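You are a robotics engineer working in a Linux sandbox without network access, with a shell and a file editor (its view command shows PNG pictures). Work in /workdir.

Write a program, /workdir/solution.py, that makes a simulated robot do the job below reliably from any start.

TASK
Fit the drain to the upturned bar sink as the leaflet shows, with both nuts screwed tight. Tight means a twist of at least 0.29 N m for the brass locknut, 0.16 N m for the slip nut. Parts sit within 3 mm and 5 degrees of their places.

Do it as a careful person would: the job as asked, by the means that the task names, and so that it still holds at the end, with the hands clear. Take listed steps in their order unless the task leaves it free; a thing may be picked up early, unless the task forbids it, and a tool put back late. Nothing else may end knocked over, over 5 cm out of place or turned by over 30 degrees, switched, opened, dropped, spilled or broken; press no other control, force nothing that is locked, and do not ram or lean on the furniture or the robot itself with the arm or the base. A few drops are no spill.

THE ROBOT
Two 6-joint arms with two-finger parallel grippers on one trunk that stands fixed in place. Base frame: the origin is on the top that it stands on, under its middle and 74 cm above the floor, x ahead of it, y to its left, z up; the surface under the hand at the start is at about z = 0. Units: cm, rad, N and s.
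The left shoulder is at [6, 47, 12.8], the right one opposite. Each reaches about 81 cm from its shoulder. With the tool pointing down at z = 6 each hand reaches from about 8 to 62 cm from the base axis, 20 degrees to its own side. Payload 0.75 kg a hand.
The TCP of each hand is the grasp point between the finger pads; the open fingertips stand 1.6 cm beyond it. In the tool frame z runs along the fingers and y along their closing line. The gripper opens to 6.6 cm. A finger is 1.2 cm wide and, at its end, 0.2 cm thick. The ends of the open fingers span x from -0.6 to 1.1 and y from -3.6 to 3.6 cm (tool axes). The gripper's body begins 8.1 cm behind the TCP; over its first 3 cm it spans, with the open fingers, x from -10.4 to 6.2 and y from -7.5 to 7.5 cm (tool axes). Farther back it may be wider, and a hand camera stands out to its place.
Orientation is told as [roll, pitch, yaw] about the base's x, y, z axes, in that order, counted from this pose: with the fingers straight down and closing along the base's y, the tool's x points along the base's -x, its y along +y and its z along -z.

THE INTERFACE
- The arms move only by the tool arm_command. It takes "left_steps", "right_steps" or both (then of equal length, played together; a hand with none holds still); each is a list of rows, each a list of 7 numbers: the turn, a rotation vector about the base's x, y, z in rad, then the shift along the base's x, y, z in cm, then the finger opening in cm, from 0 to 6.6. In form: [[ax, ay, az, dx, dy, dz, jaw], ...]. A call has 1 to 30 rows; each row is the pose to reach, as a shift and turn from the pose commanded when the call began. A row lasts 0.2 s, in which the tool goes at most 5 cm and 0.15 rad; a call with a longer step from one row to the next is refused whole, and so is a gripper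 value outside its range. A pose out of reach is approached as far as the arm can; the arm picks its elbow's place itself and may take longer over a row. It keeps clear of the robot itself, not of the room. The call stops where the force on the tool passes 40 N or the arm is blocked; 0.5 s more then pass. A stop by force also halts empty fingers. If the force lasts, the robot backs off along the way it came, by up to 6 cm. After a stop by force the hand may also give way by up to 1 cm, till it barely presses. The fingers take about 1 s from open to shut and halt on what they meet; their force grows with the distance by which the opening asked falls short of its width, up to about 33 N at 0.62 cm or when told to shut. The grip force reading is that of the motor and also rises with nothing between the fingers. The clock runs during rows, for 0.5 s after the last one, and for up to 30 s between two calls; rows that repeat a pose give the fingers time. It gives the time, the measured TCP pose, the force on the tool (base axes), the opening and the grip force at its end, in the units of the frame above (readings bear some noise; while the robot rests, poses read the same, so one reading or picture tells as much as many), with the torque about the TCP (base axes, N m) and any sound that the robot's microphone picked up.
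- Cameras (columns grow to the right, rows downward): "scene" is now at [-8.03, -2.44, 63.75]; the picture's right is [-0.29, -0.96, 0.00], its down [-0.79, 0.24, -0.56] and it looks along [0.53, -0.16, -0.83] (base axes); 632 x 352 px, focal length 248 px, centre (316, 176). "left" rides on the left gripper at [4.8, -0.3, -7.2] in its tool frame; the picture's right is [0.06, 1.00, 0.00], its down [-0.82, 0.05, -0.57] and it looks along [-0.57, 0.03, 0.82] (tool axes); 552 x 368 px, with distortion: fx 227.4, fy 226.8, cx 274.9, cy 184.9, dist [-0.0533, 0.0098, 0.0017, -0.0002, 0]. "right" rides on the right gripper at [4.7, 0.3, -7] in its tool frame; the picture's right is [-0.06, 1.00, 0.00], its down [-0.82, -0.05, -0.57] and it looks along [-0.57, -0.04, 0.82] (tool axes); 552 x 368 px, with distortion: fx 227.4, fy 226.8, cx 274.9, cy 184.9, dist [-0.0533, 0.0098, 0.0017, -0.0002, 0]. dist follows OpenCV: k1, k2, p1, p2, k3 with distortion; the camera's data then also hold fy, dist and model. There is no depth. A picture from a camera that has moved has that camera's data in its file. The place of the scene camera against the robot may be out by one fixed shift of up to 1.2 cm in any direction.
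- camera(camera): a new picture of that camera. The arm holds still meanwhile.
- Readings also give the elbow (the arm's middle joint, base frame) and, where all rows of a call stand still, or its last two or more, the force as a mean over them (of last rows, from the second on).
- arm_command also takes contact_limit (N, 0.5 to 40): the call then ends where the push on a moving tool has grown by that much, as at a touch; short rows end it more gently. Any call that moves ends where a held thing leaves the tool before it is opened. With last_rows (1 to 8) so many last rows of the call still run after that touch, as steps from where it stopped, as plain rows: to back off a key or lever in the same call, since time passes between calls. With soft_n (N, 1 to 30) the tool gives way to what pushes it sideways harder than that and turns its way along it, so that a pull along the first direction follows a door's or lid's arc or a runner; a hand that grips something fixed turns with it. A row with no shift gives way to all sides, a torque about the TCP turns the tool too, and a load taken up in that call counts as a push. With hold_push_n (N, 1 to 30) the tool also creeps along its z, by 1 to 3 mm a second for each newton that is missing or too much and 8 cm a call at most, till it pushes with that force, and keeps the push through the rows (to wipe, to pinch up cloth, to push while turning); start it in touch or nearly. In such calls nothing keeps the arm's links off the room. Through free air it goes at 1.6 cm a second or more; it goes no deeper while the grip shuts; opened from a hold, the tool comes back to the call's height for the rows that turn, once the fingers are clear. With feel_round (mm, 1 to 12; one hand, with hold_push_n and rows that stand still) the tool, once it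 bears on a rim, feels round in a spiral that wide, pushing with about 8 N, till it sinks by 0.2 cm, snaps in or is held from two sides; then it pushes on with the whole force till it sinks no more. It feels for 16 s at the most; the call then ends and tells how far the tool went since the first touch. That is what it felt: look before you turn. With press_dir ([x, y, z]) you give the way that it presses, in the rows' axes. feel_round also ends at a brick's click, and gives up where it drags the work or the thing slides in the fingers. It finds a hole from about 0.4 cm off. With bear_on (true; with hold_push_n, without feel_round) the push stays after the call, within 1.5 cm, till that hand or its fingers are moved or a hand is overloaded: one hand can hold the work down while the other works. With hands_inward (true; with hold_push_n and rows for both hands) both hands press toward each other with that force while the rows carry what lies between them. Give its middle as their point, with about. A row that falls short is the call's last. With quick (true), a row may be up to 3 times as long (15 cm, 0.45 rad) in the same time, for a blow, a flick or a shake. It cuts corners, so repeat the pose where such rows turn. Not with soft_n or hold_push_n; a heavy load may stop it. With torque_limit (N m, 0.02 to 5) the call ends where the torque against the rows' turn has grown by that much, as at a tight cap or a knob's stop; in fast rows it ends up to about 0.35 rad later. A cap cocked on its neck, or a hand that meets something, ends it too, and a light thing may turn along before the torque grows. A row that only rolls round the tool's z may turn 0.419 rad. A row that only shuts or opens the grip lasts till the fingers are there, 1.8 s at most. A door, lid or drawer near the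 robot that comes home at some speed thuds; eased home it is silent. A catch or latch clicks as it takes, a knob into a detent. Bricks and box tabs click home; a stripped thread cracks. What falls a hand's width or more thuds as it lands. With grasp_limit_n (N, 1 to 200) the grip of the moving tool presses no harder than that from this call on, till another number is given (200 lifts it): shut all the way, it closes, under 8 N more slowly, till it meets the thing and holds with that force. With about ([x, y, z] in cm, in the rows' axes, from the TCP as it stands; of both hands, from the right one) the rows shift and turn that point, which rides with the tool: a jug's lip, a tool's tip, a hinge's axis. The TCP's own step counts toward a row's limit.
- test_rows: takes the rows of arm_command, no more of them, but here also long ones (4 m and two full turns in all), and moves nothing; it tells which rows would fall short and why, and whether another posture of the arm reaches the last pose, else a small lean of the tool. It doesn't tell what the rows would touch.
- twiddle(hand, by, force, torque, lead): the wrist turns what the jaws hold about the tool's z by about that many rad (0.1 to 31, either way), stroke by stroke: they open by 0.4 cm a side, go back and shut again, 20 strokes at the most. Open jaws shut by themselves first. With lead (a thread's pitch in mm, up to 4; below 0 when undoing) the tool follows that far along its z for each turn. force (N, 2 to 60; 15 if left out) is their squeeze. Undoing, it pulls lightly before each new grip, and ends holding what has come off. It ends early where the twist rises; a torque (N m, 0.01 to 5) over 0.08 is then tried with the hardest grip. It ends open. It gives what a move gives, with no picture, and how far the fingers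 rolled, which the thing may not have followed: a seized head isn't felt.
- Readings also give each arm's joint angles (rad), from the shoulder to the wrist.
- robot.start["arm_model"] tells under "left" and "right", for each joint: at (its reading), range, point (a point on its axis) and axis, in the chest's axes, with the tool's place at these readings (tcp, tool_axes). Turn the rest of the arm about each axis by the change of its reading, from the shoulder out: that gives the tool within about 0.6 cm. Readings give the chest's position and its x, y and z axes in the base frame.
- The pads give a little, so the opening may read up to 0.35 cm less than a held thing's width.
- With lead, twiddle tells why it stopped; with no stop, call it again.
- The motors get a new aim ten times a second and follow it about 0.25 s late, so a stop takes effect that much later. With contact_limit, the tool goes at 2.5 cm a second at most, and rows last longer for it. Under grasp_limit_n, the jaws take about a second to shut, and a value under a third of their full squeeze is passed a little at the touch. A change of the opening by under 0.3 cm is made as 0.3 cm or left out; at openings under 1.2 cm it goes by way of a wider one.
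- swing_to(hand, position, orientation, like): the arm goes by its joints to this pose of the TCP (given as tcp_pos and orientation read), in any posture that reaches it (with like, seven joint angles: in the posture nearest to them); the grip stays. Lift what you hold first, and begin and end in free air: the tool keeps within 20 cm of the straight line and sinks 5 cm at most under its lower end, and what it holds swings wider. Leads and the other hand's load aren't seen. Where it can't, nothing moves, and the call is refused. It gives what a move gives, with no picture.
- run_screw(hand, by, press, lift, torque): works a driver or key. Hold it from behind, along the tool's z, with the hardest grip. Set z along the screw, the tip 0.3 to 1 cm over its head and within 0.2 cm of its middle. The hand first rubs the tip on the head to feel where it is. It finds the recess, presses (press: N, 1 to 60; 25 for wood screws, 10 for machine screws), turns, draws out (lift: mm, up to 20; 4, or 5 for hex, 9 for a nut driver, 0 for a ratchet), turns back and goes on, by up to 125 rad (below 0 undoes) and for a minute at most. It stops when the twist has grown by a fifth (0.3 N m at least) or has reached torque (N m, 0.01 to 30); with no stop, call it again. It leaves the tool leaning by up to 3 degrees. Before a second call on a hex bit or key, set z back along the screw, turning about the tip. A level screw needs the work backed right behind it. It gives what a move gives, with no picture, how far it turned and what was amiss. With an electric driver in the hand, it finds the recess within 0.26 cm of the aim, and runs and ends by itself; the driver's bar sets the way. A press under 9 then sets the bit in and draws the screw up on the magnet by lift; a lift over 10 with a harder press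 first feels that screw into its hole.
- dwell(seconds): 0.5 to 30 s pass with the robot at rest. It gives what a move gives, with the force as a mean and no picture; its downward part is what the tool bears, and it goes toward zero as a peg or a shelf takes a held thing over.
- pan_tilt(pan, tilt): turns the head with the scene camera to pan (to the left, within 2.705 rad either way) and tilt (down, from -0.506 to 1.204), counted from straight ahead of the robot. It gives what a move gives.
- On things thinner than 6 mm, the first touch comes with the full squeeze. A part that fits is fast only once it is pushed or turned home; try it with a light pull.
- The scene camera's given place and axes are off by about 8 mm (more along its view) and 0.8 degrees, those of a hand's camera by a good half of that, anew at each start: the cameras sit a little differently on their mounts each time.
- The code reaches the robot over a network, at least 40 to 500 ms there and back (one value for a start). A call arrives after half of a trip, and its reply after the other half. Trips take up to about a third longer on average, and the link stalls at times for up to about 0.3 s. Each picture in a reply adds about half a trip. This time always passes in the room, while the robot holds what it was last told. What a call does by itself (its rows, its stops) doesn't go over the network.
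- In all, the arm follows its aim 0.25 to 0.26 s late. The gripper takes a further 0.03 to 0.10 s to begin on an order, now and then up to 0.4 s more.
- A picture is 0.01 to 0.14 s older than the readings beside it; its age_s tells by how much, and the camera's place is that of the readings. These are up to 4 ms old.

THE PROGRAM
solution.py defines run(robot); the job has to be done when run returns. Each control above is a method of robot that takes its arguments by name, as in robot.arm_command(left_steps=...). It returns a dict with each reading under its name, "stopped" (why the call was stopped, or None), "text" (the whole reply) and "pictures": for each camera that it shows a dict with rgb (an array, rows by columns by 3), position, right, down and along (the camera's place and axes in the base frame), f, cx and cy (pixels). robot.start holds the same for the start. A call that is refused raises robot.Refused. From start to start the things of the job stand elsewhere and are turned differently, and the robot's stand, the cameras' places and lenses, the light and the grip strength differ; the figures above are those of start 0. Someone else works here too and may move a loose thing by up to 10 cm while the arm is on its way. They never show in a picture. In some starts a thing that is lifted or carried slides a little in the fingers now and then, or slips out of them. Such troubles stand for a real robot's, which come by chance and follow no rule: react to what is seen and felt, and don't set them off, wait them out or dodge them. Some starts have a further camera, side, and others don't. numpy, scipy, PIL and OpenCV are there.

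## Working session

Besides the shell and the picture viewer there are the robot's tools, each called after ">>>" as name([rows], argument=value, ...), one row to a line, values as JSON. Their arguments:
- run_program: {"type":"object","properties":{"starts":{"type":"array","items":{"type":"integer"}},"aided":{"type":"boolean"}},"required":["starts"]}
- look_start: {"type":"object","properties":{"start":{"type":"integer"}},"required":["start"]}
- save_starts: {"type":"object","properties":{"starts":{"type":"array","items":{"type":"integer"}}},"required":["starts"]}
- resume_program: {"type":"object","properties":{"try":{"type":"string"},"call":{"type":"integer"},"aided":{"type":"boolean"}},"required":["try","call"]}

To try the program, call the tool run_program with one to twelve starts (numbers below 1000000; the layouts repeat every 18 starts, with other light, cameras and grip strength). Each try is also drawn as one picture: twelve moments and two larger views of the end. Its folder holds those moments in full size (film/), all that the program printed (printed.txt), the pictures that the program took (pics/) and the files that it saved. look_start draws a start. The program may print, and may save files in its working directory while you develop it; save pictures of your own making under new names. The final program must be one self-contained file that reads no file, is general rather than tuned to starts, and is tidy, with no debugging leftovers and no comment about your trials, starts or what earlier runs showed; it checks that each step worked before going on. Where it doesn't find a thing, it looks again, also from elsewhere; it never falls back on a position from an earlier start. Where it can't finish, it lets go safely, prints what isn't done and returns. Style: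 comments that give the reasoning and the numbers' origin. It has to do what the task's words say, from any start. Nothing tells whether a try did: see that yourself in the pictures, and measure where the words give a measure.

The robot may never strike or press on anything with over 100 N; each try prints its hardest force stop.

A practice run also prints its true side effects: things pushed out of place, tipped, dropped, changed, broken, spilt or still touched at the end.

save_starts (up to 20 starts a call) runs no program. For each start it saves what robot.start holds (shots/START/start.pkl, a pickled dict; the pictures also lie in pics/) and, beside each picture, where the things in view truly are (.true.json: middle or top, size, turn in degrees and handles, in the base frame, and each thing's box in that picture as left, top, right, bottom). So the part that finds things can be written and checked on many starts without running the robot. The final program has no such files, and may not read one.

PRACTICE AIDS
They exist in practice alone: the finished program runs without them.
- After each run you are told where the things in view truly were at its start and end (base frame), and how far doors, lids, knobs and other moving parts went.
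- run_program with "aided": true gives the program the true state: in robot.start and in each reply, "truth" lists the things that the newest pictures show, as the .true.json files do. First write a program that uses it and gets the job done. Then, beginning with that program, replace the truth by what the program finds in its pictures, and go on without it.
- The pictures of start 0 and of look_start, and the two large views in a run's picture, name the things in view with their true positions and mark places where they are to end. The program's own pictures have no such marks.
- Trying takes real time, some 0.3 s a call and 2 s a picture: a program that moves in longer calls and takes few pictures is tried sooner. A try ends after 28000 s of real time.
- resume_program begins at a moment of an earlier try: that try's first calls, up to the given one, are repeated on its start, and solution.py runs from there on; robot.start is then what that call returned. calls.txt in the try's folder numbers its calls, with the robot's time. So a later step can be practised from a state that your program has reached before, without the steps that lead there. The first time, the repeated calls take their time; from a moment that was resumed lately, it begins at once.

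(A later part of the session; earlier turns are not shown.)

>>> run_program(starts=[90,91,92,93,94,95,96,97,98,99,101,103], aided=true)

```text
start 90: the program ran to its end; ended at 1402 s after 570 calls; force stops 0; side effects: drain locknut was dropped, not set down; drain cup was dropped, not set down; picture: runs/022_start90/film.png
truly, at the start (base frame, cm): rubber gasket middle [27.0, 22.5, 1.8], turned -90.0 degrees; friction ring middle [42.0, 22.5, 1.7], turned -90.0 degrees; pressure cup middle [43.6, -35.3, 2.6], turned -83.0 degrees; sealing washer middle [17.9, -35.7, 0.8], turned 71.0 degrees; flanged tailpiece middle [38.9, -48.8, 4.0], turned 68.0 degrees; brass locknut middle [30.1, -33.8, 0.6], turned -110.0 degrees; slip nut middle [34.8, 33.9, 0.8], turned -61.0 degrees
truly, at the end (base frame, cm): rubber gasket middle [24.2, 25.6, 1.1], turned -152.0 degrees; friction ring middle [42.1, 22.6, 1.7], turned -157.0 degrees; pressure cup middle [43.2, -34.9, 2.6], turned 101.0 degrees; flanged tailpiece middle [38.8, -48.9, 4.0], turned -176.0 degrees; brass locknut middle [29.9, -34.0, 0.6], turned -164.0 degrees; slip nut middle [41.4, 22.8, 1.2], turned -64.0 degrees; drain leaflet middle [61.9, 24.9, 13.3], turned -93.0 degrees
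Going at it again: the rubber gasket is not where it was.
Going at it again: the tailpiece lies the other way round.
Going at it again: the right arm was stopped on its way.
Going at it again: the tailpiece lies the other way round.
Going at it again: the friction ring slipped out of the fingers.

start 91: the program did not end by itself; ended at 763 s after 341 calls; force stops 0; side effects: drain gasket is still touched; drain locknut was dropped, not set down; drain cup was dropped, not set down; picture: runs/022_start91/film.png
truly, at the start (base frame, cm): rubber gasket middle [17.0, 27.5, 1.8], turned -90.0 degrees; friction ring middle [32.0, 27.5, 1.7], turned -90.0 degrees; pressure cup middle [40.9, -19.6, 2.6], turned -43.0 degrees; sealing washer middle [11.9, -22.0, 0.8], turned -1.0 degrees; flanged tailpiece middle [45.2, -35.7, 4.0], turned 119.0 degrees; brass locknut middle [23.3, -27.5, 0.6], turned 9.0 degrees; slip nut middle [24.4, 45.3, 0.8], turned 133.0 degrees; drain leaflet middle [50.3, 24.1, 13.3], turned -94.0 degrees
truly, at the end (base frame, cm): 
Going at it again: the friction ring is not where it was.
Going at it again: the friction ring is not where it was.
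Going at it again: the friction ring is not where it was.
Going at it again: the friction ring is not where it was.
Going at it again: the friction ring is not where it was.
Going at it again: the friction ring is not where it was.

start 92: the program ran to its end; ended at 1424 s after 675 calls; force stops 16, the hardest at 60 N; side effects: drain locknut was dropped, not set down; drain cup was dropped, not set down; picture: runs/022_start92/film.png
truly, at the start (base frame, cm): rubber gasket middle [17.0, 27.5, 1.8], turned -90.0 degrees; friction ring middle [32.0, 27.5, 1.7], turned -90.0 degrees; pressure cup middle [19.7, -35.9, 2.6], turned 156.0 degrees; sealing washer middle [30.6, -17.2, 0.8], turned -106.0 degrees; flanged tailpiece middle [43.8, -7.3, 4.0], turned 40.0 degrees; brass locknut middle [17.1, -22.8, 0.6], turned 73.0 degrees; slip nut middle [23.7, 40.3, 0.8], turned -77.0 degrees; drain leaflet middle [50.8, 22.9, 13.3], turned -91.0 degrees
truly, at the end (base frame, cm): 
Going at it again: the fingers did not get down to the tailpiece.
Going at it again: the fingers did not get down to the tailpiece.
Going at it again: the fingers did not get down to the tailpiece.
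Going at it again: the fingers did not get down to the tailpiece.
Going at it again: the fingers did not get down to the tailpiece.
Going at it again: the fingers did not get down to the tailpiece.
Going at it again: the rubber gasket slipped out of the fingers.
Going at it again: the slip nut is not where it was.
Going at it again: the pressure cup slipped out of the fingers.

start 93: the program ran to its end; ended at 1420 s after 556 calls; force stops 0; side effects: drain locknut was dropped, not set down; drain cup was dropped, not set down; picture: runs/022_start93/film.png
truly, at the start (base frame, cm): rubber gasket middle [27.0, 37.5, 1.8], turned -90.0 degrees; friction ring middle [42.0, 37.5, 1.7], turned -90.0 degrees; pressure cup middle [47.4, -21.0, 2.6], turned -122.0 degrees; sealing washer middle [17.7, -14.8, 0.8], turned -131.0 degrees; flanged tailpiece middle [34.1, -16.8, 4.0], turned 153.0 degrees; brass locknut middle [18.7, -24.9, 0.6], turned -167.0 degrees; slip nut middle [26.7, 54.3, 0.8], turned 70.0 degrees; drain leaflet middle [60.5, 35.9, 13.3], turned -86.0 degrees
truly, at the end (base frame, cm): rubber gasket middle [27.0, 37.6, 1.8], turned -80.0 degrees; friction ring middle [41.2, 35.2, 1.5], turned -76.0 degrees; pressure cup middle [44.5, -11.4, 2.6], turned -90.0 degrees; sealing washer middle [17.6, -14.8, 0.8], turned 75.0 degrees; flanged tailpiece middle [69.3, -48.3, 2.0], turned 132.0 degrees; brass locknut middle [17.6, -30.0, 0.6], turned -9.0 degrees; slip nut middle [34.6, 72.4, 0.8], turned 65.0 degrees; drain leaflet middle [60.5, 35.9, 13.3], turned -86.0 degrees
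Going at it again: the rubber gasket is not where it was.
Going at it again: the locknut slipped out of the fingers.
Going at it again: the friction ring slipped out of the fingers.
Going at it again: the friction ring is not where it was.
Going at it again: the pressure cup is not where it was.
Going at it again: the pressure cup is not where it was.
Going at it again: the pressure cup is not where it was.
Going at it again: the rubber gasket is not where it was.
Going at it again: the friction ring is not where it was.

start 94: the program ran to its end; ended at 1462 s after 636 calls; force stops 0; side effects: drain cup was dropped, not set down; drain locknut was dropped, not set down; picture: runs/022_start94/film.png
truly, at the start (base frame, cm): rubber gasket middle [22.0, 32.5, 1.8], turned -90.0 degrees; friction ring middle [37.0, 32.5, 1.7], turned -90.0 degrees; pressure cup middle [45.0, -19.8, 2.6], turned -42.0 degrees; sealing washer middle [21.5, -28.5, 0.8], turned -119.0 degrees; flanged tailpiece middle [32.5, -28.6, 4.0], turned -166.0 degrees; brass locknut middle [4.1, -10.0, 0.6], turned -54.0 degrees; slip nut middle [27.3, 49.8, 0.8], turned 137.0 degrees; drain leaflet middle [55.9, 39.7, 13.3], turned -90.0 degrees
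truly, at the end (base frame, cm): 
Going at it again: the slip nut is not where it was.
Going at it again: the friction ring is not where it was.

start 95: the program ran to its end; ended at 1303 s after 490 calls; force stops 0; side effects: drain locknut was dropped, not set down; drain cup was dropped, not set down; picture: runs/022_start95/film.png
truly, at the start (base frame, cm): rubber gasket middle [22.0, 22.5, 1.8], turned -90.0 degrees; friction ring middle [37.0, 22.5, 1.7], turned -90.0 degrees; pressure cup middle [47.0, -42.2, 2.6], turned -79.0 degrees; sealing washer middle [29.1, -43.8, 0.8], turned 43.0 degrees; flanged tailpiece middle [47.0, -30.5, 4.0], turned 20.0 degrees; slip nut middle [26.6, 38.7, 0.8], turned -130.0 degrees; drain leaflet middle [55.3, 30.1, 13.3], turned -92.0 degrees
truly, at the end (base frame, cm): rubber gasket middle [21.9, 22.3, 1.8], turned -114.0 degrees; friction ring middle [37.1, 22.4, 1.7], turned -58.0 degrees; pressure cup middle [42.4, -31.1, 2.6], turned -88.0 degrees; sealing washer middle [29.1, -44.0, 0.8], turned 175.0 degrees; flanged tailpiece middle [65.3, -30.3, 2.0], turned -18.0 degrees; brass locknut middle [9.9, 1.7, 0.6], turned 60.0 degrees; drain leaflet middle [55.3, 30.1, 13.3], turned -92.0 degrees
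Going at it again: the pressure cup is not where it was.
Going at it again: the pressure cup is not where it was.
Going at it again: the tailpiece is not where it was.
Going at it again: the tailpiece lies the other way round.

start 96: the program ran to its end; ended at 1778 s after 693 calls; force stops 0; side effects: drain cup was dropped, not set down; drain locknut was dropped, not set down; picture: runs/022_start96/film.png
truly, at the start (base frame, cm): rubber gasket middle [22.0, 27.5, 1.8], turned -90.0 degrees; friction ring middle [37.0, 27.5, 1.7], turned -90.0 degrees; pressure cup middle [50.2, -13.3, 2.6], turned -147.0 degrees; sealing washer middle [17.3, -23.2, 0.8], turned 18.0 degrees; flanged tailpiece middle [41.2, -39.1, 4.0], turned -134.0 degrees; brass locknut middle [8.4, -31.2, 0.6], turned -169.0 degrees; slip nut middle [32.4, 40.9, 0.8], turned -170.0 degrees; drain leaflet middle [55.8, 27.9, 13.3], turned -86.0 degrees
truly, at the end (base frame, cm): rubber gasket middle [21.9, 27.4, 1.8], turned -113.0 degrees; friction ring middle [36.9, 27.3, 1.7], turned 14.0 degrees; pressure cup middle [46.5, 4.4, 3.8], turned 98.0 degrees; sealing washer middle [17.2, -23.4, 0.8], turned -33.0 degrees; flanged tailpiece middle [41.1, -39.3, 4.0], turned -159.0 degrees; brass locknut middle [12.0, -18.1, 0.6], turned -48.0 degrees; slip nut middle [32.4, 40.8, 0.8], turned -98.0 degrees; drain leaflet middle [55.8, 27.9, 13.3], turned -86.0 degrees
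Going at it again: the rubber gasket is not where it was.

start 97: the program ran to its end; ended at 1288 s after 549 calls; force stops 0; side effects: drain pipe on the floor; drain locknut was dropped, not set down; drain cup was dropped, not set down; picture: runs/022_start97/film.png
truly, at the start (base frame, cm): rubber gasket middle [22.0, 37.5, 1.8], turned -90.0 degrees; friction ring middle [37.0, 37.5, 1.7], turned -90.0 degrees; pressure cup middle [30.4, -20.8, 2.6], turned 50.0 degrees; sealing washer middle [47.2, 2.7, 0.8], turned 31.0 degrees; flanged tailpiece middle [16.9, -12.4, 4.0], turned 7.0 degrees; brass locknut middle [9.7, -25.0, 0.6], turned 50.0 degrees; slip nut middle [35.9, 58.5, 0.8], turned 119.0 degrees; drain leaflet middle [54.5, 34.9, 13.3], turned -89.0 degrees
truly, at the end (base frame, cm): rubber gasket middle [27.3, 12.6, 16.4], turned -150.0 degrees; friction ring middle [37.2, 37.4, 1.7], turned 50.0 degrees; pressure cup middle [25.5, -18.5, 2.6], turned -113.0 degrees; sealing washer middle [62.3, 1.8, 0.8], turned 129.0 degrees; flanged tailpiece middle [58.8, 27.1, -72.0], turned 48.0 degrees; brass locknut middle [17.0, -11.4, 0.6], turned -136.0 degrees; slip nut middle [36.2, 58.9, 0.8], turned 93.0 degrees; drain leaflet middle [54.5, 34.9, 13.3], turned -89.0 degrees
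Going at it again: the slip nut slipped out of the fingers.
Going at it again: the pressure cup is not where it was.
Going at it again: the friction ring slipped out of the fingers.

start 98: the program ran to its end; ended at 1361 s after 485 calls; force stops 0; side effects: drain cup was dropped, not set down; drain locknut was dropped, not set down; picture: runs/022_start98/film.png
truly, at the start (base frame, cm): rubber gasket middle [22.0, 27.5, 1.8], turned -90.0 degrees; friction ring middle [37.0, 27.5, 1.7], turned -90.0 degrees; pressure cup middle [39.1, -33.2, 2.6], turned -142.0 degrees; sealing washer middle [2.2, -15.9, 0.8], turned -19.0 degrees; flanged tailpiece middle [40.1, -19.4, 4.0], turned 65.0 degrees; brass locknut middle [8.0, -32.8, 0.6], turned -150.0 degrees; slip nut middle [33.3, 48.8, 0.8], turned -49.0 degrees; drain leaflet middle [57.3, 20.7, 13.3], turned -90.0 degrees
truly, at the end (base frame, cm): rubber gasket middle [20.1, 20.9, 2.0], turned 21.0 degrees; friction ring middle [37.1, 27.5, 1.7], turned 172.0 degrees; pressure cup middle [39.2, -33.6, 2.6], turned -113.0 degrees; sealing washer middle [2.2, -15.8, 0.8], turned -153.0 degrees; flanged tailpiece middle [59.8, -1.4, 2.2], turned 61.0 degrees; brass locknut middle [9.9, -32.6, 0.6], turned -56.0 degrees; slip nut middle [38.6, 41.9, 2.7], turned 12.0 degrees
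Going at it again: the tailpiece lies the other way round.
Going at it again: the rubber gasket is not where it was.
Going at it again: the rubber gasket is not where it was.
Going at it again: the rubber gasket is not where it was.
Going at it again: the rubber gasket is not where it was.
Going at it again: the rubber gasket is not where it was.
Going at it again: the rubber gasket is not where it was.

start 99: the program ran to its end; ended at 1177 s after 487 calls; force stops 0; side effects: none; picture: runs/022_start99/film.png
truly, at the start (base frame, cm): rubber gasket middle [22.0, 27.5, 1.8], turned -90.0 degrees; friction ring middle [37.0, 27.5, 1.7], turned -90.0 degrees; pressure cup middle [51.6, -9.4, 2.6], turned -163.0 degrees; sealing washer middle [32.9, -25.2, 0.8], turned -62.0 degrees; flanged tailpiece middle [23.9, -39.0, 4.0], turned -14.0 degrees; brass locknut middle [2.9, -11.5, 0.6], turned -32.0 degrees; slip nut middle [21.5, 41.5, 0.8], turned -22.0 degrees; drain leaflet middle [57.1, 23.8, 13.3], turned -88.0 degrees
truly, at the end (base frame, cm): rubber gasket middle [22.0, 27.6, 1.8], turned 85.0 degrees; friction ring middle [36.9, 27.5, 1.7], turned -94.0 degrees; pressure cup middle [65.6, -1.7, 3.8], turned 19.0 degrees; sealing washer middle [27.1, -20.7, 0.8], turned -2.0 degrees; flanged tailpiece middle [23.6, -27.1, 2.0], turned 89.0 degrees; brass locknut middle [2.8, -13.7, 0.6], turned 22.0 degrees; slip nut middle [21.6, 41.4, 0.8], turned -154.0 degrees; drain leaflet middle [57.1, 23.8, 13.3], turned -88.0 degrees
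Going at it again: the sealing washer is not where it was.
Going at it again: the sealing washer is not where it was.
Going at it again: the tailpiece lies the other way round.
Going at it again: the rubber gasket is not where it was.

start 101: the program ran to its end; ended at 1201 s after 503 calls; force stops 0; side effects: drain cup was dropped, not set down; picture: runs/022_start101/film.png
truly, at the start (base frame, cm): rubber gasket middle [27.0, 22.5, 1.8], turned -90.0 degrees; friction ring middle [42.0, 22.5, 1.7], turned -90.0 degrees; pressure cup middle [50.3, -29.3, 2.6], turned 32.0 degrees; sealing washer middle [48.3, -46.7, 0.8], turned 79.0 degrees; flanged tailpiece middle [22.5, -26.1, 4.0], turned 33.0 degrees; brass locknut middle [30.9, -29.4, 0.6], turned -89.0 degrees; slip nut middle [43.7, 41.2, 0.8], turned 132.0 degrees; drain leaflet middle [61.6, 28.8, 13.3], turned -86.0 degrees
truly, at the end (base frame, cm): 
Going at it again: the friction ring is not where it was.
Going at it again: the fingers did not get down to the friction ring.
Going at it again: the slip nut is not where it was.
Going at it again: the fingers did not get down to the sealing washer.
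Going at it again: the pressure cup slipped out of the fingers.

start 103: the program ran to its end; ended at 1394 s after 609 calls; force stops 5, the hardest at 40 N; side effects: drain locknut was dropped, not set down; drain cup was dropped, not set down; picture: runs/022_start103/film.png
truly, at the start (base frame, cm): rubber gasket middle [17.0, 32.5, 1.8], turned -90.0 degrees; friction ring middle [32.0, 32.5, 1.7], turned -90.0 degrees; pressure cup middle [30.2, -32.4, 2.6], turned -158.0 degrees; sealing washer middle [18.2, -23.0, 0.8], turned -99.0 degrees; flanged tailpiece middle [36.1, -14.4, 4.0], turned -117.0 degrees; brass locknut middle [6.5, -31.3, 0.6], turned -107.0 degrees; slip nut middle [19.9, 50.4, 0.8], turned -9.0 degrees; drain leaflet middle [50.1, 31.8, 13.3], turned -91.0 degrees
truly, at the end (base frame, cm): rubber gasket middle [16.7, 32.7, 1.8], turned 23.0 degrees; friction ring middle [32.2, 32.5, 1.7], turned -102.0 degrees; pressure cup middle [29.9, -32.4, 2.6], turned -51.0 degrees; sealing washer middle [18.0, -22.9, 0.8], turned 135.0 degrees; flanged tailpiece middle [42.2, -53.5, 2.0], turned -166.0 degrees; brass locknut middle [6.3, -31.3, 0.6], turned 36.0 degrees; slip nut middle [19.9, 50.8, 0.8], turned -124.0 degrees; drain leaflet middle [50.1, 31.8, 13.3], turned -91.0 degrees
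Going at it again: the tailpiece lies the other way round.
Going at it again: the right arm was stopped on its way.
Going at it again: the right arm was stopped on its way.
Going at it again: the right arm was stopped on its way.
Going at it again: the right arm was stopped on its way.
Going at it again: the right arm was stopped on its way.
Going at it again: the fingers did not get down to the friction ring.
Going at it again: the slip nut is not where it was.
Going at it again: the slip nut is not where it was.
```

```bash
cd /workdir; for d in runs/022_*; do grep -E "DROP|FAILED|RETAKEN" $d/log.txt | sed "s/^ *\[c\([0-9]*\) [0-9]*s\]/${d##*start} c\1/" | tr '\n' '~' | sed 's/~[0-9]* c[0-9]* RETAKEN[a-z ]*/ OK/g; s/~[0-9]* c[0-9]* FAILED/ FAILED/g' | tr '~' '\n'; done | sed 's/array//g; s/DROP //; s/  */ /g; s/\. / /g; s/\.\]/]/g' > tmp/drops.txt; sort -k4,4 -s tmp/drops.txt | sed 's/rubber //; s/friction //; s/pressure //; s/sealing //; s/slip nut/slipnut/' | sort -k3,3 -k4,4n -s | cut -c1-210
```

```text
96 c209 cup 3 from [ 49 -15 14] true ([49.0, -14.1, 2.6], 0) seen (([ 49.2, -14.9, 2.6]), 0) sink [28 -0 20] OK
101 c479 cup 5 from [ 50 -30 20] true [] seen (([ 53.1, -25.7, 2.6]), 0) sink [33 -5 20] OK
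92 c641 cup 6 from [ 20 -36 22] true [] seen (([ 19.7, -35.9, 2.6]), 0) sink [22 0 20] OK
94 c194 cup 6 from [ 45 -20 22] true [] seen (([ 42.4, -18.4, 2.6]), 0) sink [27 5 20] OK
94 c615 cup 7 from [ 45 -20 23] true [] seen (([ 44.6, -19.9, 2.6]), 0) sink [27 5 20] OK
98 c145 cup 7 from [ 39 -33 23] true ([41.4, -32.2, 2.6], 0) seen (([ 41.7, -31.8, 2.6]), 0) sink [27 0 20] OK
103 c275 cup 9 from [ 30 -29 23] true ([31.3, -31.4, 2.6], 0) seen (([ 31.3, -31.2, 2.6]), 0) sink [22 5 20] OK
90 c555 cup 9 from [ 44 -31 23] true ([42.7, -34.7, 2.6], 0) seen (([ 42.6, -34.5, 2.6]), 0) sink [32 -5 20] OK FAILED pressure cup Mishap('the pressure cup slipped out of the fingers')
90 c80 cup 10 from [ 44 -28 23] true ([43.9, -30.8, 2.6], 0) seen (([ 43.8, -30.6, 2.6]), 0) sink [32 -5 20] OK
92 c365 cup 10 from [ 23 -31 23] true [] seen (([ 21.4, -33.2, 2.6]), 0) sink [22 0 20] OK
96 c476 cup 10 from [ 43 -11 23] true ([46.5, 4.4, 3.8], 122) seen None sink [28 -0 20] FAILED pressure cup Trouble('the pressure cup is nowhere to be seen')
101 c138 cup 11 from [ 47 -20 23] true ([50.4, -25.8, 2.6], 0) seen (([ 50.8, -25.6, 2.6]), 0) sink [33 -5 20] OK
93 c352 cup 12 from [44 -8 23] true ([45.1, -7.6, 3.0], 4) seen (([44.6, -7.3, 2.6]), 0) sink [32 10 20] OK
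93 c422 cup 12 from [44 -8 23] true ([44.6, -11.3, 2.6], 0) seen (([ 44 , -11.1, 2.6]), 0) sink [32 10 20] OK FAILED pressure cup Mishap('the pressure cup slipped out of the fingers')
97 c429 cup 12 from [31 -8 23] true ([30.5, -14.3, 2.6], 0) seen (([ 30 , -14.6, 2.6]), 0) sink [27 10 20] OK
95 c310 cup 13 from [ 40 -28 23] true ([42.7, -31.1, 2.6], 0) seen None sink [27 -5 20] FAILED pressure cup Trouble('the pressure cup is nowhere to be seen')
103 c417 cup 14 from [ 30 -13 23] true ([33.9, -18.1, 2.6], 0) seen (([ 33.9, -18 , 2.6]), 0) sink [22 5 20] OK
99 c335 cup 14 from [30 -1 24] true ([65.6, -1.7, 3.8], 122) seen None sink [27 -0 20] FAILED pressure cup Trouble('the pressure cup is nowhere to be seen')
91 c87 cup 16 from [30 -3 22] true ([58.8, -13.0, 2.6], 0) seen (([ 58.8, -12.9, 2.6]), 0) sink [22 0 20] OK
97 c171 cup 16 from [35 4 23] true ([62.3, -28.5, 2.6], 0) seen (([ 61.6, -29.2, 2.6]), 0) sink [27 10 20] OK
98 c419 cup 16 from [ 41 -19 23] true ([44.1, -21.3, 2.6], 0) seen (([ 44.2, -20.8, 2.6]), 0) sink [27 0 20] OK FAILED pressure cup Trouble('the pressure cup is nowhere to be seen')
92 c194 gasket 3 from [17 27 15] true ([16.9, 26.3, 1.8], 0) seen (([16.7, 26.3, 1.8]), 0) sink [22 0 20] OK
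95 c151 gasket 3 from [22 23 15] true ([24.0, 22.7, 0.6], 1) seen (([23.6, 22.6, 0.2]), 0) sink [27 -5 20] OK
103 c323 gasket 4 from [18 30 18] true ([18.6, 29.8, 1.4], 12) seen (([18.5, 29.8, 1.4]), 13) sink [22 5 20] OK
94 c489 gasket 4 from [23 31 18] true [] seen (([21.6, 30.8, 1.8]), 0) sink [27 5 20] OK
103 c548 gasket 5 from [19 30 21] true ([18.2, 30.1, 1.5], 14) seen (([18.1, 30.1, 1.4]), 13) sink [22 5 20] OK
101 c223 gasket 6 from [27 23 23] true ([30.0, 23.1, 0.4], 2) seen (([30.4, 23.2, 0.2]), 0) sink [33 -5 20] OK FAILED rubber gasket Mishap('the rubber gasket slipped out of the fingers')
91 c328 gasket 6 from [17 27 23] true [] seen (([19.2, 27.6, 0.2]), 0) sink [23 0 20]
99 c408 gasket 6 from [25 24 23] true ([18.6, 32.1, 1.1], 171) seen (([18.4, 31.8, 0.2]), 0) sink [27 -0 20] OK
94 c234 gasket 7 from [23 32 24] true [] seen (([27.7, 30.4, 1.4]), 13) sink [27 5 20] OK
92 c467 gasket 8 from [20 24 24] true [] seen (([20.7, 25.9, 1.1]), 9) sink [22 0 20] OK
98 c265 gasket 8 from [22 27 24] true ([20.1, 20.9, 2.0], 176) seen (([20 , 21.2, 1.8]), 0) sink [27 0 20] FAILED rubber gasket Trouble('the rubber gasket is not where it was, and 7 goes have not helped')
96 c136 gasket 11 from [27 18 24] true ([17.4, 26.4, 0.4], 178) seen (([18.3, 26.3, 0.2]), 0) sink [28 -0 20] OK
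93 c487 gasket 12 from [31 28 24] true ([31.5, 28.1, 1.8], 17) seen (([30.7, 28.2, 1.8]), 0) sink [32 10 20] OK
99 c211 gasket 12 from [25 20 24] true ([25.0, 20.6, 2.0], 3) seen (([25 , 20.5, 1.8]), 0) sink [27 -0 20] OK
96 c594 gasket 13 from [28 12 24] true ([26.9, 16.0, 3.7], 140) seen (([27.4, 14.6, 1.8]), 0) sink [28 -0 20] OK
95 c464 gasket 14 from [26 13 24] true ([26.7, 15.3, 2.1], 177) seen (([26.4, 15.2, 1.8]), 0) sink [27 -5 20] OK
97 c260 gasket 15 from [28 16 24] true ([27.3, 12.6, 16.4], 65) seen None sink [27 10 20] FAILED rubber gasket Trouble('the rubber gasket is nowhere to be seen')
90 c178 gasket 16 from [32 -2 24] true ([23.2, 25.3, 1.1], 9) seen (([22.8, 25.3, 0.2]), 0) sink [32 -5 20] OK FAILED rubber gasket Mishap('the rubber gasket slipped out of the fingers')
93 c187 gasket 16 from [33 16 24] true ([32.6, 36.5, 1.5], 168) seen (([31.6, 36.7, 1.8]), 0) sink [32 10 20] OK
101 c173 locknut 4 from [ 31 -29 17] true ([31.9, -28.4, 0.6], 0) seen (([ 32.2, -28.3, 0.5]), 0) sink [33 -5 20] OK FAILED locknut Mishap('the locknut slipped out of the fingers')
90 c382 locknut 5 from [ 30 -34 21] true ([29.9, -34.1, 0.6], 0) seen (([ 29.9, -34 , 0.5]), 0) sink [32 -5 20] OK
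94 c355 locknut 6 from [ 4 -10 23] true ([3.1, -12.4, 0.6], 180) seen (([ 2.7, -12.3, 0.5]), 0) sink [27 5 20] OK
98 c114 locknut 6 from [ 9 -27 23] true ([8.6, -26.3, 0.6], 0) seen (([ 8.7, -26.1, 0.6]), 0) sink [27 0 20] OK
103 c459 locknut 7 from [ 7 -24 24] true ([6.0, -24.5, 0.6], 180) seen (([ 5.8, -24.5, 0.6]), 0) sink [22 5 20] OK
90 c344 locknut 7 from [ 30 -34 24] true ([30.4, -37.0, 0.6], 0) seen (([ 30.4, -36.8, 0.5]), 0) sink [32 -5 20] OK
92 c282 locknut 8 from [ 18 -20 23] true ([17.1, -22.5, 0.6], 0) seen (([ 17 , -22.5, 0.6]), 0) sink [22 0 20] OK
96 c341 locknut 8 from [ 10 -24 24] true ([9.0, -24.5, 0.6], 0) seen (([ 8.9, -24.6, 0.6]), 0) sink [28 -0 20] OK
98 c331 locknut 8 from [ 10 -27 24] true ([10.2, -27.8, 0.6], 0) seen (([ 10.3, -27.6, 0.6]), 0) sink [27 0 20] OK
93 c248 locknut 9 from [ 23 -20 24] true ([22.1, -22.2, 0.6], 0) seen (([ 21.4, -22.1, 0.6]), 0) sink [32 10 20] OK FAILED locknut Mishap('the locknut slipped out of the fingers')
103 c125 locknut 10 from [ 7 -21 24] true ([4.7, -20.4, 0.6], 180) seen (([ 4.6, -20.3, 0.5]), 0) sink [22 5 20] OK
97 c276 locknut 10 from [ 15 -17 24] true ([14.2, -18.6, 0.6], 0) seen (([ 13.6, -18.8, 0.6]), 0) sink [27 10 20] OK
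91 c126 locknut 11 from [ 24 -17 24] true ([22.8, -23.5, 0.6], 0) seen (([ 22.8, -23.4, 0.6]), 0) sink [23 0 20] OK
97 c393 locknut 11 from [ 16 -14 24] true ([17.7, -13.0, 0.6], 0) seen (([ 17.2, -13.1, 0.6]), 0) sink [27 10 20] OK FAILED locknut Mishap('the locknut slipped out of the fingers')
99 c88 locknut 11 from [ 13 -14 26] true ([3.3, -11.8, 0.6], 0) seen (([ 3 , -11.6, 0.5]), 0) sink [27 -0 20] OK FAILED locknut Mishap('the locknut slipped out of the fingers')
96 c578 locknut 12 from [ 15 -18 24] true ([14.6, -19.8, 3.0], 90) seen None sink [28 -0 20] FAILED locknut Trouble('the locknut is nowhere to be seen')
92 c545 locknut 15 from [ 21 -15 24] true [] seen (([ 20.2, -15.7, 0.5]), 0) sink [22 0 20] FAILED locknut Trouble('no hand can take the locknut where it lies')
94 c160 locknut 15 from [ 22 -17 27] true ([24.6, -16.0, 0.6], 180) seen (([ 24.4, -15.8, 0.6]), 0) sink [27 5 20] OK
95 c187 locknut 15 from [21 -3 24] true ([9.9, 1.7, 0.6], 180) seen (([9.6, 1.7, 0.6]), 0) sink [27 -5 20] FAILED locknut Trouble('no hand can take the locknut where it lies')
96 c174 ring 3 from [38 27 15] true ([37.0, 27.3, 1.7], 0) seen (([37.9, 26.7, 1.7]), 0) sink [28 -0 20] OK
99 c466 ring 3 from [37 28 15] true ([36.9, 27.7, 1.7], 0) seen (([36.8, 27.7, 1.7]), 0) sink [27 -0 20] OK FAILED washer Trouble('no hand can take the sealing washer where it lies')
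103 c381 ring 4 from [32 33 18] true ([32.0, 32.8, 1.7], 0) seen (([31.8, 32.8, 1.7]), 0) sink [22 5 20] OK FAILED friction ring Mishap('the friction ring slipped out of the fingers')
90 c474 ring 4 from [42 23 18] true ([41.9, 23.0, 1.7], 0) seen (([41.6, 23.2, 1.7]), 0) sink [32 -5 20] OK
98 c389 ring 4 from [37 28 18] true ([36.9, 27.9, 1.7], 0) seen (([36.7, 28.3, 1.7]), 0) sink [27 0 20] OK
99 c359 ring 4 from [37 27 18] true ([37.1, 27.6, 1.7], 0) seen (([37 , 27.5, 1.7]), 0) sink [27 -0 20] OK
94 c82 ring 7 from [37 33 24] true ([37.2, 31.9, 1.7], 0) seen (([36.9, 32.1, 1.7]), 0) sink [27 5 20] OK
94 c577 ring 8 from [36 32 24] true [] seen (([36.2, 34 , 1.7]), 0) sink [27 5 20] OK
101 c422 ring 9 from [42 21 24] true [] seen (([42.2, 19.3, 1.6]), 16) sink [33 -5 20] OK
92 c509 ring 9 from [32 25 24] true [] seen (([31.8, 27.4, 1.7]), 0) sink [22 0 20] OK FAILED friction ring Mishap('the friction ring slipped out of the fingers')
97 c362 ring 9 from [37 36 24] true ([37.0, 37.3, 1.7], 0) seen (([37 , 36.8, 1.7]), 0) sink [27 10 20] OK
92 c410 ring 10 from [34 22 24] true [] seen (([32 , 27.8, 1.7]), 0) sink [22 0 20] OK
93 c308 ring 10 from [40 35 24] true ([39.9, 37.0, 1.0], 9) seen (([39.3, 37 , 0.1]), 0) sink [32 10 20] OK
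90 c265 ring 11 from [41 13 24] true ([41.3, 14.9, 1.5], 14) seen (([41 , 15 , 1.5]), 14) sink [32 -5 20] OK
97 c488 ring 12 from [35 32 24] true ([35.4, 33.7, 1.3], 12) seen (([35.5, 33.3, 1.2]), 11) sink [27 10 20] OK
98 c82 ring 12 from [36 16 24] true ([36.1, 19.2, 1.2], 12) seen (([36 , 19.6, 1.2]), 12) sink [27 0 20] OK
95 c370 ring 13 from [34 8 24] true ([36.4, 12.3, 1.3], 168) seen (([36.1, 12.4, 1.3]), 12) sink [27 -5 20] OK
101 c80 ring 15 from [36 1 24] true ([45.6, 20.7, 1.0], 171) seen (([46.8, 22.6, 0.1]), 0) sink [33 -5 20] OK
95 c334 ring 15 from [32 3 24] true ([39.6, 16.3, 1.2], 169) seen (([39.4, 16.5, 1 ]), 10) sink [27 -5 20] OK
91 c292 ring 16 from [29 6 24] true [] seen (([34.1, 16.2, 0.1]), 0) sink [23 0 20] FAILED friction ring Trouble('the friction ring is not where it was, and 7 goes have not helped')
93 c529 ring 16 from [36 27 24] true ([36.8, 28.1, 1.4], 13) seen (([36.3, 28 , 0.1]), 0) sink [32 10 20] OK
96 c495 ring 16 from [32 18 24] true ([34.9, 20.8, 1.4], 14) seen (([35.7, 20.3, 1.4]), 14) sink [28 -0 20] OK
92 c237 slipnut 5 from [23 40 21] true ([18.6, 41.2, 0.8], 0) seen (([18.2, 41.3, 0.8]), 0) sink [22 0 20] OK
97 c83 slipnut 5 from [36 58 21] true ([36.3, 58.3, 0.8], 0) seen (([36.6, 57.9, 0.8]), 0) sink [27 10 20] OK FAILED slip nut Mishap('the slip nut slipped out of the fingers')
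99 c180 slipnut 5 from [21 41 21] true ([21.4, 41.5, 0.8], 0) seen (([21.3, 41.5, 0.8]), 0) sink [27 -0 20] OK
96 c290 slipnut 6 from [34 40 23] true ([32.3, 41.0, 0.8], 0) seen (([33.5, 40.4, 0.8]), 0) sink [28 -0 20] OK
94 c277 slipnut 7 from [27 50 24] true [] seen (([24.7, 49.1, 0.8]), 0) sink [27 5 20] OK
96 c387 slipnut 9 from [35 37 25] true ([33.1, 39.6, 0.8], 0) seen (([34.3, 39 , 0.8]), 0) sink [28 -0 20] OK
99 c437 slipnut 9 from [23 39 25] true ([21.1, 46.1, 0.8], 0) seen (([21 , 46.2, 0.8]), 0) sink [27 -0 20] OK FAILED slip nut Mishap('the left arm was stopped on its way')
98 c176 slipnut 10 from [36 44 25] true ([35.0, 46.4, 0.8], 0) seen (([34.8, 46.8, 0.8]), 0) sink [27 0 20] OK
101 c205 slipnut 12 from [47 28 26] true ([46.0, 27.3, 2.0], 29) seen (([46.7, 27.4, 0.8]), 0) sink [33 -5 20] FAILED slip nut Trouble('no hand can take the slip nut where it lies')
103 c81 slipnut 12 from [24 48 25] true ([25.1, 49.7, 0.8], 180) seen (([24.9, 49.7, 0.8]), 0) sink [22 5 20] OK
92 c602 slipnut 12 from [31 30 26] true [] seen (([30.9, 35.2, 0.8]), 0) sink [22 0 20] OK
103 c590 slipnut 13 from [25 48 26] true ([20.0, 44.6, 0.8], 180) seen (([19.9, 44.4, 0.8]), 0) sink [22 5 20] OK
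90 c161 slipnut 13 from [39 19 27] true ([41.5, 22.9, 1.2], 0) seen None sink [32 -5 20] FAILED slip nut Trouble('the slip nut is nowhere to be seen')
91 c166 slipnut 13 from [31 38 26] true ([29.8, 39.4, 0.8], 0) seen (([29.8, 39.4, 0.8]), 0) sink [23 0 20] OK
93 c118 slipnut 13 from [37 42 27] true ([34.6, 72.4, 0.8], 180) seen None sink [32 10 20] FAILED slip nut Trouble('the slip nut is nowhere to be seen')
98 c376 slipnut 13 from [40 36 26] true ([38.6, 41.9, 2.7], 90) seen (([ 36.5, -29.6, 1.6]), 18) sink [27 0 20] FAILED slip nut Trouble('no hand can take the slip nut where it lies')
94 c531 slipnut 14 from [35 32 27] true [] seen (([35.3, 40.6, 0.8]), 0) sink [27 5 20] OK
95 c249 slipnut 15 from [35 17 27] true ([36.2, 20.3, 2.1], 20) seen None sink [27 -5 20] FAILED slip nut Trouble('the slip nut is nowhere to be seen')
94 c118 tailpiece 4 from [ 32 -29 21] true ([32.1, -28.9, 4.0], 0) seen (([ 32.1, -28.8, 4 ]), 0) sink [27 5 20] OK
94 c392 tailpiece 4 from [ 32 -29 21] true [] seen (([ 32.5, -28.5, 4 ]), 0) sink [27 5 20] OK
101 c335 tailpiece 5 from [ 23 -26 24] true ([20.9, -33.0, 2.0], 91) seen (([ 21.3, -32.9, 2.1]), 89) sink [33 -5 20] OK
95 c448 tailpiece 5 from [ 48 -30 24] true ([65.3, -30.3, 2.0], 91) seen (([ 64.8, -30.4, 2.2]), 88) sink [27 -5 20] FAILED tailpiece Trouble('no hand can take the tailpiece where it lies')
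101 c258 tailpiece 6 from [ 23 -26 26] true ([33.4, -43.4, 2.0], 91) seen (([ 33.4, -42.8, 2 ]), 91) sink [33 -5 20] OK
90 c304 tailpiece 6 from [ 39 -49 26] true ([29.5, -41.5, 2.0], 91) seen (([ 29.3, -41.5, 2.3]), 86) sink [32 -5 20] OK
90 c413 tailpiece 6 from [ 39 -49 26] true ([31.9, -39.6, 2.0], 91) seen (([ 31.6, -39.6, 2.4]), 84) sink [32 -5 20] OK
96 c86 tailpiece 8 from [ 41 -38 27] true ([41.3, -39.2, 4.0], 0) seen (([ 41 , -39.9, 4 ]), 0) sink [28 -0 20] OK
99 c245 tailpiece 9 from [ 26 -36 27] true ([24.5, -38.6, 4.0], 0) seen (([ 24.4, -38.7, 4 ]), 0) sink [27 -0 20] OK
103 c191 tailpiece 10 from [33 -8 27] true ([42.2, -53.5, 2.0], 91) seen (([ 41.9, -53.1, 2.4]), 85) sink [22 5 20] FAILED tailpiece Trouble('the right arm was stopped on its way, and 7 goes have not helped')
92 c94 tailpiece 11 from [32 -5 27] true ([63.3, -12.7, 4.0], 0) seen (([ 63.1, -12.4, 4 ]), 0) sink [22 0 20] FAILED tailpiece Trouble('the fingers did not get down to the tailpiece, and 7 goes have not helped
98 c247 tailpiece 11 from [ 37 -10 27] true ([56.9, 0.6, 2.2], 90) seen (([58.1, 0.2, 2.5]), 99) sink [27 0 20] FAILED tailpiece Trouble('no hand can take the tailpiece where it lies')
91 c210 tailpiece 13 from [ 41 -19 27] true ([38.2, -12.3, 4.0], 180) seen (([ 38.4, -12 , 4 ]), 0) sink [23 0 20] OK
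93 c159 tailpiece 13 from [33 -1 27] true ([69.3, -48.3, 2.0], 91) seen (([22.3, 23.1, 2.1]), 93) sink [32 10 20] FAILED tailpiece Trouble('no hand can take the tailpiece where it lies')
97 c149 tailpiece 13 from [24 1 27] true ([58.8, 27.1, -72.0], 91) seen (([ 69.2, -34.3, 2.1]), 93) sink [27 10 20] FAILED tailpiece Trouble('no hand can take the tailpiece where it lies')
95 c112 tailpiece 14 from [ 36 -14 27] true ([55.1, -30.5, 2.0], 91) seen (([ 54.9, -30.3, 2 ]), 92) sink [27 -5 20] OK
99 c392 tailpiece 14 from [ 32 -21 27] true ([23.6, -27.1, 2.0], 91) seen (([ 23.6, -27.3, 2.3]), 86) sink [27 -0 20] FAILED tailpiece Trouble('no hand can take the tailpiece where it lies')
96 c641 tailpiece 15 from [ 38 -18 27] true ([38.8, -18.7, 4.0], 0) seen (([ 39 , -19.4, 4 ]), 0) sink [28 -0 20] OK
96 c250 washer 4 from [ 18 -22 18] true ([16.8, -22.8, 0.8], 0) seen (([ 16.9, -23.1, 0.8]), 0) sink [28 -0 20] OK
90 c508 washer 6 from [ 21 -33 23] true ([20.5, -33.4, 0.8], 0) seen (([ 20.4, -33.3, 0.8]), 0) sink [32 -5 20] OK
92 c558 washer 6 from [ 31 -17 23] true ([29.9, -17.6, 0.8], 180) seen (([ 29.9, -17.5, 0.8]), 0) sink [22 0 20] OK
97 c320 washer 6 from [43 -2 23] true ([43.6, -1.2, 0.8], 0) seen (([43.3, -1.7, 0.8]), 0) sink [27 10 20] OK
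99 c132 washer 7 from [ 25 -23 24] true ([22.6, -32.6, 0.8], 180) seen (([ 22.5, -32.6, 0.8]), 0) sink [27 -0 20] OK
101 c300 washer 9 from [ 49 -43 24] true ([46.7, -42.2, 0.8], 180) seen (([ 47 , -42 , 0.8]), 0) sink [33 -5 20] OK
103 c505 washer 9 from [ 19 -20 24] true ([17.7, -22.2, 0.8], 0) seen (([ 17.7, -22.1, 0.8]), 0) sink [22 5 20] OK
94 c319 washer 9 from [ 24 -24 24] true [] seen (([ 23.7, -41.4, 0.8]), 0) sink [27 5 20] OK
93 c390 washer 10 from [19 -9 24] true ([20.7, -20.1, 0.8], 0) seen (([ 20 , -19.9, 0.8]), 0) sink [32 10 20] OK
96 c675 washer 10 from [ 20 -16 24] true ([19.7, -17.3, 0.8], 0) seen (([ 19.9, -17.6, 0.8]), 0) sink [28 -0 20] OK
103 c234 washer 11 from [ 20 -15 24] true ([11.2, -20.2, 0.8], 0) seen (([ 11.2, -20.1, 0.8]), 0) sink [22 5 20] OK
93 c451 washer 11 from [20 -6 24] true ([20.0, -11.0, 0.8], 0) seen (([ 19.3, -10.9, 0.8]), 0) sink [32 10 20] OK
98 c296 washer 11 from [ 12 -17 26] true ([8.4, -16.1, 0.8], 0) seen (([ 8.5, -15.8, 0.8]), 0) sink [27 0 20] OK
90 c221 washer 12 from [ 24 -29 24] true ([23.2, -30.7, 0.8], 0) seen (([ 23.1, -30.6, 0.8]), 0) sink [32 -5 20] OK
91 c260 washer 12 from [ 17 -12 24] true [] seen (([ 15 , -31.3, 0.8]), 0) sink [23 0 20] OK
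92 c320 washer 12 from [27 -4 24] true ([34.4, -31.0, 0.8], 180) seen (([ 34.4, -30.9, 0.8]), 0) sink [22 0 20] OK
97 c548 washer 12 from [34 6 24] true ([62.3, 1.8, 0.8], 180) seen (([ 23.5, -13.8, 1.6]), 45) sink [27 10 20] FAILED sealing washer Trouble('no hand can take the sealing washer where it lies')
95 c80 washer 13 from [ 34 -28 24] true ([33.7, -31.8, 0.8], 0) seen (([ 33.5, -31.7, 0.8]), 0) sink [27 -5 20] OK
94 c447 washer 14 from [25 -7 24] true [] seen (([ 21.7, -25.6, 0.8]), 0) sink [27 5 20] OK
95 c406 washer 15 from [ 33 -21 24] true ([36.8, -25.2, 0.8], 180) seen (([ 36.6, -25.1, 0.8]), 0) sink [27 -5 20] OK
101 c390 washer 16 from [ 45 -19 25] true ([45.9, -21.5, 0.8], 180) seen (([ 46.3, -21.4, 0.8]), 0) sink [33 -5 20] OK
98 c211 washer 16 from [ 24 -25 28] true ([17.7, -38.6, 0.8], 0) seen (([ 18 , -38.4, 0.8]), 0) sink [27 0 20] OK
```

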